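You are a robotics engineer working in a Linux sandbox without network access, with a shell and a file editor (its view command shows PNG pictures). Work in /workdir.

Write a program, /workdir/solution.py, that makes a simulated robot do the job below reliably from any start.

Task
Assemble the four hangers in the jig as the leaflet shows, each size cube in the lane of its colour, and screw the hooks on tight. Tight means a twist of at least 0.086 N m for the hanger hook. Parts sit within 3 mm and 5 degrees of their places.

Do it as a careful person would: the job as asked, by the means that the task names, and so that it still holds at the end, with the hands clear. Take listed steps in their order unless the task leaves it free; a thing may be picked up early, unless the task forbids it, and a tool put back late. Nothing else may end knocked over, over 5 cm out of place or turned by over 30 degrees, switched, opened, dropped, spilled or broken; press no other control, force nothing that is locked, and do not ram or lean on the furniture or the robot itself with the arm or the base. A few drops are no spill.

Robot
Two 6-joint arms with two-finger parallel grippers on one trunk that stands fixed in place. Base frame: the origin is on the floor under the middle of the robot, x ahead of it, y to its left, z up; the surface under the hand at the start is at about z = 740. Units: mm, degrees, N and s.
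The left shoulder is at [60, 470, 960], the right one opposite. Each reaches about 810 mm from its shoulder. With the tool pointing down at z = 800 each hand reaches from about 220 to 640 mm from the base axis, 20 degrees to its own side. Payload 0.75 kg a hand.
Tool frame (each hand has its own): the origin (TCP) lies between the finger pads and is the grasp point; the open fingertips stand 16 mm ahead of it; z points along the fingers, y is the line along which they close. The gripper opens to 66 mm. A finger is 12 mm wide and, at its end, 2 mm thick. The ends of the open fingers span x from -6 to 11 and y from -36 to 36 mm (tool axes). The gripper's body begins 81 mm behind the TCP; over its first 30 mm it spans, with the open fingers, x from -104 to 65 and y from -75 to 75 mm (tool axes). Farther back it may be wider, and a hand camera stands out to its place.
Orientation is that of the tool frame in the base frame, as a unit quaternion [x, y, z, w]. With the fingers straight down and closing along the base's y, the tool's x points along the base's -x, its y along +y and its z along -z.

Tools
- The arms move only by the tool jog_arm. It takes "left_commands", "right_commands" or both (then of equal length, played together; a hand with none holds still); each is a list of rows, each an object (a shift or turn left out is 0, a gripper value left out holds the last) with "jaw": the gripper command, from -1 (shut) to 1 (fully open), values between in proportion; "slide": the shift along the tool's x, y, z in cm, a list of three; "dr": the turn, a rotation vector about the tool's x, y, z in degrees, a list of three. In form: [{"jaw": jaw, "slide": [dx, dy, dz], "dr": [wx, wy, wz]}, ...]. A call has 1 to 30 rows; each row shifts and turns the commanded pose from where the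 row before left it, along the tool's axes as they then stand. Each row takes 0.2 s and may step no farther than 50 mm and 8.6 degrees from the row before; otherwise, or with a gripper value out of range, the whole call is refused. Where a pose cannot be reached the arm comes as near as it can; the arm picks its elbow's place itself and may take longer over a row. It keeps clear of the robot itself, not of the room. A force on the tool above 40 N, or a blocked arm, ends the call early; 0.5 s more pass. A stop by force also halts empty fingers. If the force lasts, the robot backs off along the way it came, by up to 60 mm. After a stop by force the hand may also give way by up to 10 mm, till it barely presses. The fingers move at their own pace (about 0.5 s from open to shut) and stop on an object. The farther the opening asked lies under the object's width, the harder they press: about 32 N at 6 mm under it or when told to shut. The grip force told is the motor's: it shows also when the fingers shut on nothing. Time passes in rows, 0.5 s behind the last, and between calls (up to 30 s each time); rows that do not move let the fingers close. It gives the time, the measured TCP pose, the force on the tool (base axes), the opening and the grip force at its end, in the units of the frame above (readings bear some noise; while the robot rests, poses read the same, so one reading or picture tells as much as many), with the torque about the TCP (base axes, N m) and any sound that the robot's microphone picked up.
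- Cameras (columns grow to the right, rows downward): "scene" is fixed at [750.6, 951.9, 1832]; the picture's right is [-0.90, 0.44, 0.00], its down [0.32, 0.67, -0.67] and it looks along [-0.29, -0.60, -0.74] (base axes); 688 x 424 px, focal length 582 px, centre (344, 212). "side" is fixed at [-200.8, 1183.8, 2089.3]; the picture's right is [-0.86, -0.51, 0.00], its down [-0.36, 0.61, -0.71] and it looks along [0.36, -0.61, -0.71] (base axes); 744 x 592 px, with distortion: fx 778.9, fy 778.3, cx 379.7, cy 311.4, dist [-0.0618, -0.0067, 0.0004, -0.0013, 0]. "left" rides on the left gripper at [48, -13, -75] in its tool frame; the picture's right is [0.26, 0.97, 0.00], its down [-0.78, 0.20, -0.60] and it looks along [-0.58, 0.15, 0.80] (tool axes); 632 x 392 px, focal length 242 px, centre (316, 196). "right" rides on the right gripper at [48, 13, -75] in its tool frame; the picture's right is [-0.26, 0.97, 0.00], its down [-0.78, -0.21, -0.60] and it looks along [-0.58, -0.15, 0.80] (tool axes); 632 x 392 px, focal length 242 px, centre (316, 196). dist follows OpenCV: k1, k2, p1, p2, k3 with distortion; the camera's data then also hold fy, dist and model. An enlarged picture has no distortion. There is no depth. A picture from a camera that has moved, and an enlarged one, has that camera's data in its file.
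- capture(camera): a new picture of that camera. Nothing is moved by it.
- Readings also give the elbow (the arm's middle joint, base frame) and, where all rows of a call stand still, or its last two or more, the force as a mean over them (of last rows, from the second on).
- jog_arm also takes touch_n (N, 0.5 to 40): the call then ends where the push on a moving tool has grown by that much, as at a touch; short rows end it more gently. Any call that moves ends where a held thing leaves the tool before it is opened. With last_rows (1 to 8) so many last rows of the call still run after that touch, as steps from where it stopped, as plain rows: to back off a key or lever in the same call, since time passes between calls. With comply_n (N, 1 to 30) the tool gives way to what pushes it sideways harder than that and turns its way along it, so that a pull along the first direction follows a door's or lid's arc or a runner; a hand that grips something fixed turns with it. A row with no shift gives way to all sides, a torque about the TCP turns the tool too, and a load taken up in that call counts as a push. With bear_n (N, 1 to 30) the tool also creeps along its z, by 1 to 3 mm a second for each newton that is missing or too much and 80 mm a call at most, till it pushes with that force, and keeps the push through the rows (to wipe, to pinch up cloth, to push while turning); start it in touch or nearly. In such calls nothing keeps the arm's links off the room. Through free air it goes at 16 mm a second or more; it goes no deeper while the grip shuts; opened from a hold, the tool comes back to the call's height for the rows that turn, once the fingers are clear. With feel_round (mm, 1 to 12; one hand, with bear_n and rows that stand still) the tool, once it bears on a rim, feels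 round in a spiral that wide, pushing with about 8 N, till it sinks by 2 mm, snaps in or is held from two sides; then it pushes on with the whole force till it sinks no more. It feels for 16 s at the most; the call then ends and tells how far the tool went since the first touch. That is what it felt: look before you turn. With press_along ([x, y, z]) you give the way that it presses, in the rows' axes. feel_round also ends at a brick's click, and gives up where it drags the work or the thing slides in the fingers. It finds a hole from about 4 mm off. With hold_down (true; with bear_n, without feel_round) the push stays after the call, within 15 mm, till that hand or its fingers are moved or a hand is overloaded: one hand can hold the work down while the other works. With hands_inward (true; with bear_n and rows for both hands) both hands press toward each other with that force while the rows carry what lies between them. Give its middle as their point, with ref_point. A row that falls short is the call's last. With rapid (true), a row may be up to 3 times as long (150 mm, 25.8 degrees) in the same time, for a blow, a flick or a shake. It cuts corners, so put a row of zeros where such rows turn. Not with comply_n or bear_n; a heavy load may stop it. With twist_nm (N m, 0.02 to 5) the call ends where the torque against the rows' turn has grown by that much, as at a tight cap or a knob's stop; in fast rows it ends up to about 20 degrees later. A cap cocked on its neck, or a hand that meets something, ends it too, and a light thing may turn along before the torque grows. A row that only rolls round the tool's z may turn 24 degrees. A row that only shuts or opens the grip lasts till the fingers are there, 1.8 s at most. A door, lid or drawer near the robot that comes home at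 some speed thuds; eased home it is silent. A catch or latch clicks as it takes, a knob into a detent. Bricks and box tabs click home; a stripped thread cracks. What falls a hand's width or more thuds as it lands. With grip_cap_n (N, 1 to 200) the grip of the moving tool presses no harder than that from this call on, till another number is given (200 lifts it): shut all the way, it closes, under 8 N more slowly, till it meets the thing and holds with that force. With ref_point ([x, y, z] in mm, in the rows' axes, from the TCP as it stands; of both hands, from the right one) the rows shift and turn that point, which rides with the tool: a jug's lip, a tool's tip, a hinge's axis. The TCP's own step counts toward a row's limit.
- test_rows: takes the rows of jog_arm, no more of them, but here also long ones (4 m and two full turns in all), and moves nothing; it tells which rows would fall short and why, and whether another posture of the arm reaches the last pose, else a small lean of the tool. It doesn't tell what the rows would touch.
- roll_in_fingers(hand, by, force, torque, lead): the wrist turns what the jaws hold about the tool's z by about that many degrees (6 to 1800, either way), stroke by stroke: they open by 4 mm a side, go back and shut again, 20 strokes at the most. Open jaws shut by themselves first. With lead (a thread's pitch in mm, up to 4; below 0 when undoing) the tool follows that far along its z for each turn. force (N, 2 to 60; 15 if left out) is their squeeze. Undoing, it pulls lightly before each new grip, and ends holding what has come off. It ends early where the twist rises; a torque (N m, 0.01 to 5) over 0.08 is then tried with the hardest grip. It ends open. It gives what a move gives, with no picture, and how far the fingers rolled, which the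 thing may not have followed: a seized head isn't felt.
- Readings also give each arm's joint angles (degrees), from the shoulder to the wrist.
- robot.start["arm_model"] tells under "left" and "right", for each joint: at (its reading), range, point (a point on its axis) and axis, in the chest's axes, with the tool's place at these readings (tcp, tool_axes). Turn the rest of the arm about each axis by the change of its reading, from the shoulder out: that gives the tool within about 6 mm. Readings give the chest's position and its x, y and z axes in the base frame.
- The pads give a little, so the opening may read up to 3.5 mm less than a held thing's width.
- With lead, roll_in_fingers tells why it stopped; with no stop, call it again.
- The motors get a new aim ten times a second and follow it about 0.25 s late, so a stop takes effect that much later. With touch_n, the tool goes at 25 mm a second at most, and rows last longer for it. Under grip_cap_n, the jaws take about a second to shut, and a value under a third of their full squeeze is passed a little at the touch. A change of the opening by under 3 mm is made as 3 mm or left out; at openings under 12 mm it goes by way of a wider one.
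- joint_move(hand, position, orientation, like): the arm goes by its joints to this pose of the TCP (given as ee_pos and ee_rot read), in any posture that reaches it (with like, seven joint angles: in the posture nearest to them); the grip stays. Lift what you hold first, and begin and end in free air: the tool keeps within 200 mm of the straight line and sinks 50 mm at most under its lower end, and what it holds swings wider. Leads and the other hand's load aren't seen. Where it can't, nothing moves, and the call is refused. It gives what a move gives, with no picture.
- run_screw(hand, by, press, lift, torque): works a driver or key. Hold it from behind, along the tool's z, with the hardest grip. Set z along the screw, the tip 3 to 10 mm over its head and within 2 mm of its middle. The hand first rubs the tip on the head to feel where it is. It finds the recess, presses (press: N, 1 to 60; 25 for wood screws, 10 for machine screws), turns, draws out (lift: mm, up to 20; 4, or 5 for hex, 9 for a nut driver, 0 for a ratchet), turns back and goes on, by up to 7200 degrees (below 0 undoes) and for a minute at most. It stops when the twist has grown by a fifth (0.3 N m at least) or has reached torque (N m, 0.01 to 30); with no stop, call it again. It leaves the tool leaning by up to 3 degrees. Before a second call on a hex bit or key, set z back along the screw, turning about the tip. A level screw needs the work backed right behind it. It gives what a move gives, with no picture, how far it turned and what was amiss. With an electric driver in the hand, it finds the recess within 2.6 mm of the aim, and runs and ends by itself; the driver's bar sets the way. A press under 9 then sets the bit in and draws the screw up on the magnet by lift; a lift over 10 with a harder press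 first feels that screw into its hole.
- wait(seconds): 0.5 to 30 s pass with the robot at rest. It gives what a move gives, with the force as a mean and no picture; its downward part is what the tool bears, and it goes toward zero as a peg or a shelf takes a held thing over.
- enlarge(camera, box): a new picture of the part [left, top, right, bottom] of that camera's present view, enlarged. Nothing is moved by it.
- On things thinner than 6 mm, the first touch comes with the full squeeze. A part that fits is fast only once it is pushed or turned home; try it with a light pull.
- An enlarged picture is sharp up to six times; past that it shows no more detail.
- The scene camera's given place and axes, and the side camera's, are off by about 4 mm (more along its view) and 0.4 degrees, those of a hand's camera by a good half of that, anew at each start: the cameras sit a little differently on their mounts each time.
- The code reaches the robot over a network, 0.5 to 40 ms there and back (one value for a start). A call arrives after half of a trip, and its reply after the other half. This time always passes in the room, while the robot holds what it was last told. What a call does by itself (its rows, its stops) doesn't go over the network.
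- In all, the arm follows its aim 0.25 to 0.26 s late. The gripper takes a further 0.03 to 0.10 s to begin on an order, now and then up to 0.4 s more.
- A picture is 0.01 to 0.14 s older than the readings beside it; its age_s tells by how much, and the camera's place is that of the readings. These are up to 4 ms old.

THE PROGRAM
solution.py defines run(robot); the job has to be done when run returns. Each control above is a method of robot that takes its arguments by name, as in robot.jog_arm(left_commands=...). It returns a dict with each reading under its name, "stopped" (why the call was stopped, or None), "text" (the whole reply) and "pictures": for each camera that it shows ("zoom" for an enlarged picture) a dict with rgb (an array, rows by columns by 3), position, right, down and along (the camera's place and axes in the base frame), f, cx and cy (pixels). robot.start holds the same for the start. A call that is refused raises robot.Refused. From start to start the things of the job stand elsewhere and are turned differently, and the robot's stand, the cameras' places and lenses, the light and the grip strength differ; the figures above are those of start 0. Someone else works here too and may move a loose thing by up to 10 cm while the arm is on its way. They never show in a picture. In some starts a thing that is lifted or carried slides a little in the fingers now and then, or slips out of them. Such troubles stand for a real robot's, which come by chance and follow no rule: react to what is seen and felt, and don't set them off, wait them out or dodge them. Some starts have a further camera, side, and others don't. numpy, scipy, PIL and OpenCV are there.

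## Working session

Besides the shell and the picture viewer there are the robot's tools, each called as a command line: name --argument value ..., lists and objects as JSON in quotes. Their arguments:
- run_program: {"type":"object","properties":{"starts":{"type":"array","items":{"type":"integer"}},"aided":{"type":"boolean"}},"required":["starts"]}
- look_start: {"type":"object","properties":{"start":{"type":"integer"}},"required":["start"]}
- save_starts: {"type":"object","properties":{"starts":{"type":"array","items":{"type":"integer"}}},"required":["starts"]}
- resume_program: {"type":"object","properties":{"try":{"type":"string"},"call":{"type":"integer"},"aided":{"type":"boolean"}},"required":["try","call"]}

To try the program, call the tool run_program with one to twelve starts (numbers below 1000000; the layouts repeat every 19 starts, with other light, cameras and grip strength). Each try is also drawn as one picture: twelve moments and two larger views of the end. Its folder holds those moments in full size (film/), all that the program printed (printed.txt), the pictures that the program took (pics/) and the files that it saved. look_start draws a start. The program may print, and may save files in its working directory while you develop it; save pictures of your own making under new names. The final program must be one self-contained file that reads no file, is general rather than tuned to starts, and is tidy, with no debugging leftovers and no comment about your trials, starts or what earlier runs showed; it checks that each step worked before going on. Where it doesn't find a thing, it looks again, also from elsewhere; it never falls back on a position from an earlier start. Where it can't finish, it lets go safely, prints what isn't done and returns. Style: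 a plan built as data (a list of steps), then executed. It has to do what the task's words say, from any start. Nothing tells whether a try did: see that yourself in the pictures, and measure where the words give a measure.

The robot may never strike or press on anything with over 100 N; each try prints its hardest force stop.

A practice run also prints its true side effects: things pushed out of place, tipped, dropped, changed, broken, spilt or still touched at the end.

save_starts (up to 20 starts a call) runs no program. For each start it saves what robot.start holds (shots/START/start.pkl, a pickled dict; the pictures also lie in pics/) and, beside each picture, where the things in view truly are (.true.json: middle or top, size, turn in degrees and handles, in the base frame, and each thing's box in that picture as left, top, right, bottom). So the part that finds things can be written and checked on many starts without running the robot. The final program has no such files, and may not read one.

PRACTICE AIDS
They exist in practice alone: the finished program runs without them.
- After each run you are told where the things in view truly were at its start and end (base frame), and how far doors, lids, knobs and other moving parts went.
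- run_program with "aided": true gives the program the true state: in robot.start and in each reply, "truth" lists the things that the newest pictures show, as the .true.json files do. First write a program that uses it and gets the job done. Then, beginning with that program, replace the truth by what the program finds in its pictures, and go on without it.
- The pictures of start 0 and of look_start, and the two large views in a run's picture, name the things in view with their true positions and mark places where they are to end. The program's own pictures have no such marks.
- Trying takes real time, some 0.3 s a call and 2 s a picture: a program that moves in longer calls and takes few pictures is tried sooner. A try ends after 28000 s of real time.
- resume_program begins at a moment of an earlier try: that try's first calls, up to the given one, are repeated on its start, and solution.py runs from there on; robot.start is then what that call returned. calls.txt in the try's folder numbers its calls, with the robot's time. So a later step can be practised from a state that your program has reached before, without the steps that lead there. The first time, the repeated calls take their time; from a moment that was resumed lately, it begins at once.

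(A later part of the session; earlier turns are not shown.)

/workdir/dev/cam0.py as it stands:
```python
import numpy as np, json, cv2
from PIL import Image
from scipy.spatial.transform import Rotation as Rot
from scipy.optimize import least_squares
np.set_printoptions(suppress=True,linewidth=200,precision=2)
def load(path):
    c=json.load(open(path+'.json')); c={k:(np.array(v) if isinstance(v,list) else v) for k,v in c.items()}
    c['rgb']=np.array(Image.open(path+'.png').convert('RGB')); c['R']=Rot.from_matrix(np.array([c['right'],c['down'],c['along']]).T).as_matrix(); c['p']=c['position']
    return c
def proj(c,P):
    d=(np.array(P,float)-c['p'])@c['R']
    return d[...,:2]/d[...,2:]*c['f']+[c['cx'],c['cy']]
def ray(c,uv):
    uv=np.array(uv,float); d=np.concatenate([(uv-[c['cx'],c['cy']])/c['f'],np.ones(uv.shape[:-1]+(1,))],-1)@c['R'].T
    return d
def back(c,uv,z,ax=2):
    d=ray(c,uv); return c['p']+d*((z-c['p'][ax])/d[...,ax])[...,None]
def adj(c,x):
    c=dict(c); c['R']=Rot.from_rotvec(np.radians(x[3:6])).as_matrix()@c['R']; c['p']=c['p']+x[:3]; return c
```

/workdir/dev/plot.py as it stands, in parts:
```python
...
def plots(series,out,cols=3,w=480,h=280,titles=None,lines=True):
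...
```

run_program --starts '[3,22]'

```text
start 3: the program ran to its end; ended at 257 s after 298 calls; force stops 0; side effects: none; picture: runs/005_start3/film.png
truly, at the start (base frame, mm): hanger jig middle [465.0, -20.0, 771.0], turned -90.0 degrees; hanger bar middle [435.0, 283.0, 799.0], turned -90.0 degrees; hanger yoke middle [435.0, -323.0, 781.0], turned -90.0 degrees; red size cube middle [299.0, 451.0, 748.0], turned -131.0 degrees; hanger bar middle [490.0, 283.0, 799.0], turned -90.0 degrees; hanger yoke middle [490.0, -323.0, 781.0], turned -90.0 degrees; yellow size cube middle [356.0, 475.0, 748.0], turned -117.0 degrees; hanger bar middle [545.0, 283.0, 799.0], turned -90.0 degrees; hanger yoke middle [545.0, -323.0, 781.0], turned -90.0 degrees; green size cube middle [287.0, 287.0, 748.0], turned 88.0 degrees; hanger bar middle [600.0, 283.0, 799.0], turned -90.0 degrees; hanger yoke middle [600.0, -323.0, 781.0], turned -90.0 degrees; blue size cube middle [281.0, 396.0, 748.0], turned 84.0 degrees; hanger hook middle [355.0, -225.0, 789.0], turned 0.0 degrees; hanger hook middle [355.0, -293.0, 789.0], turned 0.0 degrees; hanger hook middle [355.0, -361.0, 789.0], turned 0.0 degrees
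truly, at the end (base frame, mm): hanger jig middle [465.0, -20.0, 771.0], turned -90.0 degrees; hanger bar middle [435.0, 283.0, 799.0], turned -90.0 degrees; hanger yoke middle [435.0, -323.0, 781.0], turned -90.0 degrees; red size cube middle [299.0, 451.0, 748.0], turned -131.0 degrees; hanger bar middle [490.0, 283.0, 799.0], turned -90.0 degrees; hanger yoke middle [490.0, -323.0, 781.0], turned -90.0 degrees; yellow size cube middle [356.0, 475.0, 748.0], turned -117.0 degrees; hanger bar middle [545.0, 283.0, 799.0], turned -90.0 degrees; hanger yoke middle [545.0, -323.0, 781.0], turned -90.0 degrees; green size cube middle [287.0, 287.0, 748.0], turned 88.0 degrees; hanger bar middle [600.0, 283.0, 799.0], turned -90.0 degrees; hanger yoke middle [600.0, -323.0, 781.0], turned -90.0 degrees; blue size cube middle [281.0, 396.0, 748.0], turned 84.0 degrees; hanger hook middle [355.0, -225.0, 789.0], turned 0.0 degrees; hanger hook middle [355.0, -293.0, 789.0], turned 0.0 degrees; hanger hook middle [355.0, -361.0, 789.0], turned 0.0 degrees
305.818393822216 11.229502220203464 300.00623326857726 199.7235589508659 [ 60. 470. 960.] [-0.5  1.   0.6 -1.  -0.1  0.8 -0.1  0.   0.2  0.3  2.  -2.7  1.1  0.2
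  0.9]

start 22: the program ran to its end; ended at 263 s after 298 calls; force stops 0; side effects: none; picture: runs/005_start22/film.png
truly, at the start (base frame, mm): hanger jig middle [465.0, -20.0, 771.0], turned -90.0 degrees; hanger bar middle [435.0, 283.0, 799.0], turned -90.0 degrees; hanger yoke middle [435.0, -323.0, 781.0], turned -90.0 degrees; red size cube middle [299.0, 451.0, 748.0], turned -131.0 degrees; hanger bar middle [490.0, 283.0, 799.0], turned -90.0 degrees; hanger yoke middle [490.0, -323.0, 781.0], turned -90.0 degrees; yellow size cube middle [356.0, 475.0, 748.0], turned -117.0 degrees; hanger bar middle [545.0, 283.0, 799.0], turned -90.0 degrees; hanger yoke middle [545.0, -323.0, 781.0], turned -90.0 degrees; green size cube middle [287.0, 287.0, 748.0], turned 88.0 degrees; hanger bar middle [600.0, 283.0, 799.0], turned -90.0 degrees; hanger yoke middle [600.0, -323.0, 781.0], turned -90.0 degrees; blue size cube middle [281.0, 396.0, 748.0], turned 84.0 degrees; hanger hook middle [355.0, -225.0, 789.0], turned 0.0 degrees; hanger hook middle [355.0, -293.0, 789.0], turned 0.0 degrees; hanger hook middle [355.0, -361.0, 789.0], turned 0.0 degrees
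truly, at the end (base frame, mm): hanger jig middle [465.0, -20.0, 771.0], turned -90.0 degrees; hanger bar middle [435.0, 283.0, 799.0], turned -90.0 degrees; hanger yoke middle [435.0, -323.0, 781.0], turned -90.0 degrees; red size cube middle [299.0, 451.0, 748.0], turned -131.0 degrees; hanger bar middle [490.0, 283.0, 799.0], turned -90.0 degrees; hanger yoke middle [490.0, -323.0, 781.0], turned -90.0 degrees; yellow size cube middle [356.0, 475.0, 748.0], turned -117.0 degrees; hanger bar middle [545.0, 283.0, 799.0], turned -90.0 degrees; hanger yoke middle [545.0, -323.0, 781.0], turned -90.0 degrees; green size cube middle [287.0, 287.0, 748.0], turned 88.0 degrees; hanger bar middle [600.0, 283.0, 799.0], turned -90.0 degrees; hanger yoke middle [600.0, -323.0, 781.0], turned -90.0 degrees; blue size cube middle [281.0, 396.0, 748.0], turned 84.0 degrees; hanger hook middle [355.0, -225.0, 789.0], turned 0.0 degrees; hanger hook middle [355.0, -293.0, 789.0], turned 0.0 degrees; hanger hook middle [355.0, -361.0, 789.0], turned 0.0 degrees
305.8422632665407 11.226851865821024 299.962797693314 199.72052974093572 [ 60. 470. 960.] [-0.6  0.8 -2.  -0.6 -0.4  0.8 -0.1  0.1 -0.5 -1.9 -0.9  1.9  1.2  0.4
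  1. ]
```

```bash
cd /workdir; ls; ls src dev runs; cat src/10_geom.py; cat dev/arm1.py
```

```text
dev
dump.py
mont.py
pics
runs
shots
solution.py
src
start0
dev:
__pycache__
arm1.py
base0.py
cam0.py
kin0.py
plot.py
pnp0.py

runs:
002_start8
003_start17
004_start17
005_start22
005_start3

src:
10_geom.py
import math
from dataclasses import dataclass, field

import cv2
import numpy as np
from scipy.optimize import least_squares
from scipy.spatial.transform import Rotation

RAD = math.pi / 180
UP = np.array([0.0, 0.0, 1.0])


class Trouble(Exception):
    """A step did not work out; it may be tried again."""


# ---------------------------------------------------------------- geometry

def rot_x(a):
    c, s = math.cos(a), math.sin(a)
    return np.array([[1, 0, 0], [0, c, -s], [0, s, c]])


def rot_y(a):
    c, s = math.cos(a), math.sin(a)
    return np.array([[c, 0, s], [0, 1, 0], [-s, 0, c]])


def rot_z(a):
    c, s = math.cos(a), math.sin(a)
    return np.array([[c, -s, 0], [s, c, 0], [0, 0, 1]])


def rot_of(vector):
    return cv2.Rodrigues(np.asarray(vector, float))[0]


def rotvec(R):
    return Rotation.from_matrix(R).as_rotvec()


def pose(R=None, p=(0, 0, 0)):
    T = np.eye(4)
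    if R is not None:
        T[:3, :3] = R
    T[:3, 3] = p
    return T


def flat_pose(p, yaw):
    return pose(rot_z(yaw), p)


def inv(T):
    return pose(T[:3, :3].T, -T[:3, :3].T @ T[:3, 3])


def apply(T, points):
    return np.asarray(points, float) @ T[:3, :3].T + T[:3, 3]


def shifted(T, d):
    """T moved by d, in the axes of the frame that T is given in."""
    return pose(T[:3, :3], T[:3, 3] + d)


def raised(T, dz):
    return shifted(T, dz * UP)


def nudged(T, x):
    """T moved by x[:3] and turned by x[3:] about its own origin, in its own axes."""
    return T @ pose(rot_of(x[3:6]), x[:3])


def turned_about(T, point, angle):
    """T turned about the vertical through the point."""
    R = rot_z(angle)
    return pose(R, point - R @ point) @ T


def between(A, B, s):
    turn = rotvec(A[:3, :3].T @ B[:3, :3])
    return pose(A[:3, :3] @ rot_of(s * turn), (1 - s) * A[:3, 3] + s * B[:3, 3])


def gap(A, B):
    """Distance and angle between two poses."""
    return np.linalg.norm(A[:3, 3] - B[:3, 3]), np.linalg.norm(rotvec(A[:3, :3].T @ B[:3, :3]))


def yaw_of(T):
    return math.atan2(T[1, 0], T[0, 0])


def wrap(a, period=2 * math.pi):
    return (a + period / 2) % period - period / 2


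def unit(v):
    return v / np.linalg.norm(v, axis=-1, keepdims=True)


def hand_axes(heading, tilt, roll=0.0):
    """Fingers down, then tilted to point towards the heading. The camera is on the low side."""
    return rot_z(heading) @ rot_y(math.pi - tilt) @ rot_z(roll)


class Arm:
    def __init__(self, robot, side):
        self.robot, self.side = robot, side
        model = robot.start['arm_model'][side]
        used = [0, 1, 3, 4, 5, 6]
        points = np.array(model['point'])[used]
        self.sign = model['axis'][0][2]
        self.shoulder = points[1] + np.round(robot.start['chest position'])
        upper = points[2] - points[1]
        self.upper = np.linalg.norm(upper)
        self.bend = math.atan2((rot_z(self.sign * model['at'][0] * RAD).T @ upper)[0], upper[2]) - model['at'][1] * RAD
        self.fore = np.linalg.norm(points[4] - points[2])
        self.hand = np.linalg.norm(model['tcp'] - points[4])
        self.limits = np.array(model['range'])[used] * RAD
        self.note(robot.start)
        self.aim=self.q.copy()
    def links(self, q):
        g = self.sign
        base = rot_z(g * q[0])
        elbow = self.shoulder + base @ rot_y(q[1] + self.bend)[:, 2] * self.upper
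        fore = base @ rot_y(q[1] + q[2])
        wrist = elbow + fore[:, 2] * self.fore
        R = fore @ rot_z(g * q[3]) @ rot_y(q[4]) @ rot_z(g * q[5])
        return elbow, wrist, pose(R, wrist + R[:, 2] * self.hand)
    def fk(self, q):
        return self.links(q)[2]
    def ik(self, T, near=None):
        g = self.sign
        w = T[:3, 3] - T[:3, 2] * self.hand - self.shoulder
        d = np.linalg.norm(w)
        c = (d * d - self.upper ** 2 - self.fore ** 2) / (2 * self.upper * self.fore)
        if abs(c) > 1:
            return None
        knee = math.acos(c)
        lift = math.atan2(math.hypot(w[0], w[1]), w[2]) - math.atan2(self.fore * math.sin(knee), self.upper + self.fore * c)
        heading = math.atan2(w[1], w[0])
        M = (rot_z(heading) @ rot_y(lift + knee)).T @ T[:3, :3]
        return np.array([g * heading, lift - self.bend, knee + self.bend, g * math.atan2(M[1, 2], M[0, 2]),
                         math.acos(min(1.0, M[2, 2])), g * math.atan2(M[2, 1], -M[2, 0])])
    def note(self, reply):
        s = self.side
        self.reply=reply
        q0 = np.array(reply[s + '_joint angles'])[[0, 1, 3, 4, 5, 6]] * RAD
        R = Rotation.from_quat(reply[s + '_ee_rot']).as_matrix()
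        def misfit(q):
            elbow, _, T = self.links(q)
            return np.r_[(q - q0) / (0.04 * RAD), (T[:3, 3] - reply[s + '_ee_pos']) / 0.06, (elbow - reply[s + '_elbow']) / 0.15,
                         rotvec(R.T @ T[:3, :3]) / (0.05 * RAD)]
        r = misfit(q0)
        J = np.array([misfit(q0 + d) - r for d in np.eye(6) * 1e-6]).T / 1e-6
        self.q = q0 - np.linalg.lstsq(J, r, rcond=None)[0]
        self.res=misfit(self.q)
    def sync(self,q):
        T=self.fk(q)
        self.note(self.robot.joint_move(hand=self.side,position=T[:3,3].tolist(),orientation=Rotation.from_matrix(T[:3,:3]).as_quat().tolist()))
        self.aim=q.copy()
    def send(self,aims,jaw=None,hold=0,**kw):
        rows=[]
        for q in aims:
            D=inv(self.fk(self.aim))@self.fk(q)
            rows.append({'slide':(D[:3,3]/10).tolist(),'dr':(rotvec(D[:3,:3])/RAD).tolist()})
            if jaw is not None: rows[-1]['jaw']=jaw
            self.aim=np.array(q)
        rows+=[{}]*hold
        for i in range(0,len(rows),30):
            self.note(self.robot.jog_arm(**{self.side+'_commands':rows[i:i+30]},**kw))
        LOG.append((self.side,TAG[0],self.aim.copy(),self.q.copy(),self.res,{k:v for k,v in self.reply.items() if k not in('pictures','text','truth')}))
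    def go(self,q,step=30,**kw):
        d,a=gap(self.fk(self.aim),self.fk(q));n=int(max(d/step,a/RAD/6,abs(q-self.aim).max()/RAD/5))+1
        self.send([self.aim+(q-self.aim)*s for s in np.linspace(0,1,n+1)[1:]],**kw)
LOG=[];TAG=['']
```

```bash
cd /workdir; tail -60 solution.py; cat dev/plot.py; cat dev/pnp0.py
```

```text
        knee = math.acos(c)
        lift = math.atan2(math.hypot(w[0], w[1]), w[2]) - math.atan2(self.fore * math.sin(knee), self.upper + self.fore * c)
        heading = math.atan2(w[1], w[0])
        M = (rot_z(heading) @ rot_y(lift + knee)).T @ T[:3, :3]
        return np.array([g * heading, lift - self.bend, knee + self.bend, g * math.atan2(M[1, 2], M[0, 2]),
                         math.acos(min(1.0, M[2, 2])), g * math.atan2(M[2, 1], -M[2, 0])])
    def note(self, reply):
        s = self.side
        self.reply=reply
        q0 = np.array(reply[s + '_joint angles'])[[0, 1, 3, 4, 5, 6]] * RAD
        R = Rotation.from_quat(reply[s + '_ee_rot']).as_matrix()
        def misfit(q):
            elbow, _, T = self.links(q)
            return np.r_[(q - q0) / (0.04 * RAD), (T[:3, 3] - reply[s + '_ee_pos']) / 0.06, (elbow - reply[s + '_elbow']) / 0.15,
                         rotvec(R.T @ T[:3, :3]) / (0.05 * RAD)]
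        r = misfit(q0)
        J = np.array([misfit(q0 + d) - r for d in np.eye(6) * 1e-6]).T / 1e-6
        self.q = q0 - np.linalg.lstsq(J, r, rcond=None)[0]
        self.res=misfit(self.q)
    def sync(self,q):
        T=self.fk(q)
        self.note(self.robot.joint_move(hand=self.side,position=T[:3,3].tolist(),orientation=Rotation.from_matrix(T[:3,:3]).as_quat().tolist()))
        self.aim=q.copy()
    def send(self,aims,jaw=None,hold=0,**kw):
        rows=[]
        for q in aims:
            D=inv(self.fk(self.aim))@self.fk(q)
            rows.append({'slide':(D[:3,3]/10).tolist(),'dr':(rotvec(D[:3,:3])/RAD).tolist()})
            if jaw is not None: rows[-1]['jaw']=jaw
            self.aim=np.array(q)
        rows+=[{}]*hold
        for i in range(0,len(rows),30):
            self.note(self.robot.jog_arm(**{self.side+'_commands':rows[i:i+30]},**kw))
        LOG.append((self.side,TAG[0],self.aim.copy(),self.q.copy(),self.res,{k:v for k,v in self.reply.items() if k not in('pictures','text','truth')}))
    def go(self,q,step=30,**kw):
        d,a=gap(self.fk(self.aim),self.fk(q));n=int(max(d/step,a/RAD/6,abs(q-self.aim).max()/RAD/5))+1
        self.send([self.aim+(q-self.aim)*s for s in np.linspace(0,1,n+1)[1:]],**kw)
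LOG=[];TAG=['']
import pickle
def run(robot):
    L=Arm(robot,'left');R=Arm(robot,'right')
    print(L.upper,L.bend/RAD,L.fore,L.hand,L.shoulder,L.res.round(1))
    R.sync(R.ik(pose(hand_axes(0,0),[330,-480,1100])))
    q0=L.ik(pose(hand_axes(-40*RAD,40*RAD),[560,0,930]))
    L.sync(q0)
    for j,st in [(0,.05),(1,.15),(2,.12),(3,.08),(4,.08),(5,.1)]:
        TAG[0]='j%d'%j
        for s in [1]*14+[-1]*22+[1]*8:
            L.send([L.aim+np.eye(6)[j]*st*s*RAD])
    rng=np.random.default_rng(1)
    for i in range(8):
        TAG[0]='big'
        L.go(q0+np.array([rng.uniform(-40,0),rng.uniform(-30,0),rng.uniform(0,20),rng.uniform(-30,30),rng.uniform(0,20),rng.uniform(-60,60)])*RAD)
        TAG[0]='back'
        L.go(q0)
        TAG[0]='back0'
        L.send([q0])
        TAG[0]='up'
        L.send([q0-RAD*np.array([1,2,2,1,1,1]),q0-RAD*np.array([1,2,2,1,1,1]),q0-RAD*np.array([1,2,2,1,1,1])*.6,q0-RAD*np.array([1,2,2,1,1,1])*.3,q0])
    pickle.dump(LOG,open('log.pkl','wb'))
import numpy as np, cv2
COL=[(200,0,0),(0,120,255),(0,160,0),(0,0,220),(160,0,160),(0,160,160),(90,90,90)]
def plots(series,out,cols=3,w=480,h=280,titles=None,lines=True):
    rows=(len(series)+cols-1)//cols
    im=np.full((rows*h,cols*w,3),255,np.uint8)
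    for j,S in enumerate(series):
        S=[(np.arange(len(s)),np.array(s)) if not isinstance(s,tuple) else (np.array(s[0]),np.array(s[1])) for s in S]
        x0=min(s[0].min() for s in S);x1=max(s[0].max() for s in S)+1e-9;y0=min(np.nanmin(s[1]) for s in S);y1=max(np.nanmax(s[1]) for s in S)+1e-9
        ox,oy=(j%cols)*w,(j//cols)*h
        X=lambda x:(ox+55+(x-x0)/(x1-x0)*(w-65));Y=lambda y:(oy+h-20-(y-y0)/(y1-y0)*(h-40))
        for y in np.linspace(y0,y1,5):
            cv2.line(im,(ox+55,int(Y(y))),(ox+w-10,int(Y(y))),(220,220,220));cv2.putText(im,'%.4g'%y,(ox+2,int(Y(y))+4),0,.38,(0,0,0))
        for x in np.linspace(x0,x1,5): cv2.putText(im,'%.4g'%x,(int(X(x))-22,oy+h-5),0,.38,(0,0,0))
        for k,(x,y) in enumerate(S):
            ok=np.isfinite(y);p=np.c_[X(x[ok]),Y(y[ok])].astype(np.int32)
            if lines: cv2.polylines(im,[p],False,COL[k%7],1,cv2.LINE_AA)
            for q in p: cv2.circle(im,tuple(map(int,q)),2,COL[k%7],-1)
        if titles: cv2.putText(im,str(titles[j]),(ox+60,oy+14),0,.5,(0,0,0))
    cv2.imwrite(out,im)
import sys; sys.path.insert(0,'/workdir/dev')
from cam0 import *
from kin0 import *
from scipy.ndimage import map_coordinates
PIX=0.5
def mk(c):
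    c=dict(c); c['R']=Rot.from_matrix(np.array([c['right'],c['down'],c['along']]).T).as_matrix(); c['p']=np.array(c['position']); return c
def classes(rgb):
    x=rgb.astype(np.float32)+4; r,g,b=x[...,0],x[...,1],x[...,2]
    return [(r>2.6*g)&(r>2.6*b)&(r>70),(g>2.2*b)&(g>.68*r)&(r>.9*g)&(r>80),(g>1.35*r)&(g>1.3*b)&(g>40),(b>1.8*r)&(b>1.35*g)&(b>55)]
def patch(k,g=(30,90,21,70)):
    x=(k-1.5)*g[3]
    return np.array([[x-g[2],g[0],0],[x+g[2],g[0],0],[x+g[2],g[1],0],[x-g[2],g[1],0]])
def sample(im,P):
    P=P.astype(np.float32)-PIX
    return cv2.remap(im,P[...,0],P[...,1],cv2.INTER_LINEAR,borderMode=cv2.BORDER_CONSTANT,borderValue=np.nan if False else 0)
def edges(c,O,rng,M):
    out=[];im=c['rgb'].astype(np.float32);H,W=im.shape[:2]
    for k in range(4):
        Q=patch(k)+O
        if (((Q-c['p'])@c['R'][:,2])<20).any(): continue
        q=proj(c,Q);cen=q.mean(0)
        for e in range(4):
            a,b=q[e],q[(e+1)%4];n=int(min(40,np.linalg.norm(b-a)/3))
            if n<2: continue
            t=np.linspace(.1,.9,n);X=Q[e]+t[:,None]*(Q[(e+1)%4]-Q[e]);u=proj(c,X)
            dcam=c['p']-X;vis=(X[:,1]-O[1]+dcam[:,1]/dcam[:,2]*24<100)|(dcam[:,1]<0)
            nn=np.array([b[1]-a[1],a[0]-b[0]]);nn/=np.linalg.norm(nn)
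            if nn@(a-cen)<0: nn=-nn
            s=np.arange(-rng,rng+.1,.5);m=sample(M[k].astype(np.float32),u[:,None]+s[None,:,None]*nn)>.5
            for i in range(n):
                if not vis[i]: continue
                j=np.nonzero(m[i,:-1]&~m[i,1:])[0]
                if not len(j): continue
                j=j[np.argmin(abs(s[j]))];p=u[i]+s[j]*nn
                if not(5<p[0]<W-5 and 5<p[1]<H-5): continue
                s2=np.arange(-3.5,3.6,.5);pr=sample(im,(p+s2[:,None]*nn)[None])[0]
                ci,co=pr[:2].mean(0),pr[-2:].mean(0)
                if not(co[0]>1.25*co[1] and co[0]>1.5*co[2] and co[0]<2.2*co[1]): continue
                al=(pr-co)@(ci-co)/((ci-co)@(ci-co))
                out.append((k,e,t[i],*(p+(al.sum()*.5-3.75)*nn),*nn))
    return np.array(out)
def pts(E,g=(30,90,21,70)):
    PP=np.array([patch(k,g) for k in range(4)]);k=E[:,0].astype(int);e=E[:,1].astype(int)
    return PP[k,e]+E[:,2:3]*(PP[k,(e+1)%4]-PP[k,e])
def fit(c0,O):
    M=classes(c0['rgb']);x=np.zeros(6)
    for rng in (40,25,12,6,3,3):
        E=edges(adj(c0,x),O,rng,M)
        if len(E)<20: return None
        X=pts(E)+O
        f=lambda x: np.r_[((proj(adj(c0,x),X)-E[:,3:5])*E[:,5:7]).sum(1),x[:3]/10*rng/12,x[3:]/5*rng/12]
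        r=least_squares(f,x,loss='cauchy',f_scale=rng/10);x=r.x
    res=r.fun[:-6];ok=abs(res)<.7
    cov=np.linalg.inv(r.jac.T@r.jac)*.15**2
    return x,E[ok],res[ok].std(),np.sqrt(np.diag(cov))

LAB=np.array([[-119.8,-59.25,0],[-49.75,-59.6,0],[20.35,-58.85,0],[90.4,-58.75,0]],float)
def labels(c,O,search=True):
    out=[];im=c['rgb'].astype(np.float32);H,W=im.shape[:2]
    for k in range(4):
        cen=LAB[k]+O
        for it,(hx,hy) in enumerate([(22,26),(12,16),(8.5,13),(8.5,13)][0 if search else 2:]):
            U,V=np.meshgrid(np.arange(-hx,hx+.1,.4),np.arange(-hy,hy+.1,.4));X=cen+np.stack([U,V,0*U],-1)
            if ((X-c['p'])@c['R'][:,2]).min()<20: cen=None;break
            P=proj(c,X);a=sample(im,P);b=a[...,2]
            if hx>10: 
                w=(b>.6*a[...,0])*(b>2.2*np.median(b)+20)*((X-O)[...,0]>-126)*1.
            else:
                bg=np.percentile(b,45);w=np.clip(b-bg*1.15-3,0,None)*((X-O)[...,0]>-127.5)
            if w.sum()<1: cen=None;break
            cen=(X*w[...,None]).sum((0,1))/w.sum()
        if cen is None: continue
        if (P.min((0,1))<1).any() or (P.max((0,1))>[W-1,H-1]).any(): continue
        if (a[...,0]<.55*np.median(a[...,0])).mean()>.003 or np.median(a[...,0])<1.4*np.median(b): continue
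        sx=np.sqrt((w*(X[...,0]-cen[0])**2).sum()/w.sum());sy=np.sqrt((w*(X[...,1]-cen[1])**2).sum()/w.sum())
        if not(4.6<sy<6.2 and 2.8<sx<4.3): continue
        out.append((k,*proj(c,cen),*(cen-O)[:2],sx,sy))
    return np.array(out).reshape(-1,7)
```

```bash
cd /workdir; cat > /tmp/an5.py <<'E'
import pickle,sys,numpy as np
sys.path.insert(0,'dev')
from plot import plots
RAD=np.pi/180
S=[];T=[]
Ls=[pickle.load(open(f'runs/005_start{s}/log.pkl','rb')) for s in (3,22)]
for j in range(6):
    ser=[]
    for L in Ls:
        r=[l for l in L if l[1]=='j%d'%j]
        a=np.array([l[2][j] for l in r])/RAD;m=np.array([l[3][j] for l in r])/RAD
        ser.append((a-a[0],m-a[0]))
    S.append(ser);T.append('j%d'%j)
plots(S,'/tmp/p.png',titles=T)
np.set_printoptions(precision=2,suppress=True,linewidth=150)
for L in Ls:
    for tag in('back','back0','up'):
        r=[l for l in L if l[1]==tag]
        d=np.array([l[3]-l[2] for l in r])/RAD
        print(tag,d.mean(0),d.std(0))
    print(L[-1][5]['t'])
E
python3 /tmp/an5.py; ls -l --time-style=full-iso runs/005_start3/log.pkl runs/005_start22/log.pkl solution.py
```

```text
back [0.09 0.36 1.12 0.09 0.24 0.08] [0.11 0.21 0.44 0.33 0.34 0.36]
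back0 [0.08 0.39 1.06 0.1  0.22 0.06] [0.1  0.19 0.42 0.29 0.33 0.33]
up [-0.07  0.44  0.14 -0.21 -0.07  0.11] [0.06 0.15 0.28 0.18 0.24 0.19]
257.4
back [0.09 0.53 0.72 0.   0.6  0.11] [0.12 0.19 0.34 0.31 0.2  0.31]
back0 [ 0.07  0.58  0.64  0.09  0.5  -0.03] [0.11 0.17 0.29 0.25 0.27 0.2 ]
up [-0.05  0.42  0.16 -0.28 -0.01  0.13] [0.04 0.19 0.38 0.12 0.28 0.15]
263.1
-rw-r--r-- 1 agent agent 396604 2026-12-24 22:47:50.796658345 +0000 runs/005_start22/log.pkl
-rw-r--r-- 1 agent agent 396604 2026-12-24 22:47:48.400658452 +0000 runs/005_start3/log.pkl
-rw-r--r-- 1 agent agent   7048 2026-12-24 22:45:14.164416805 +0000 solution.py
```

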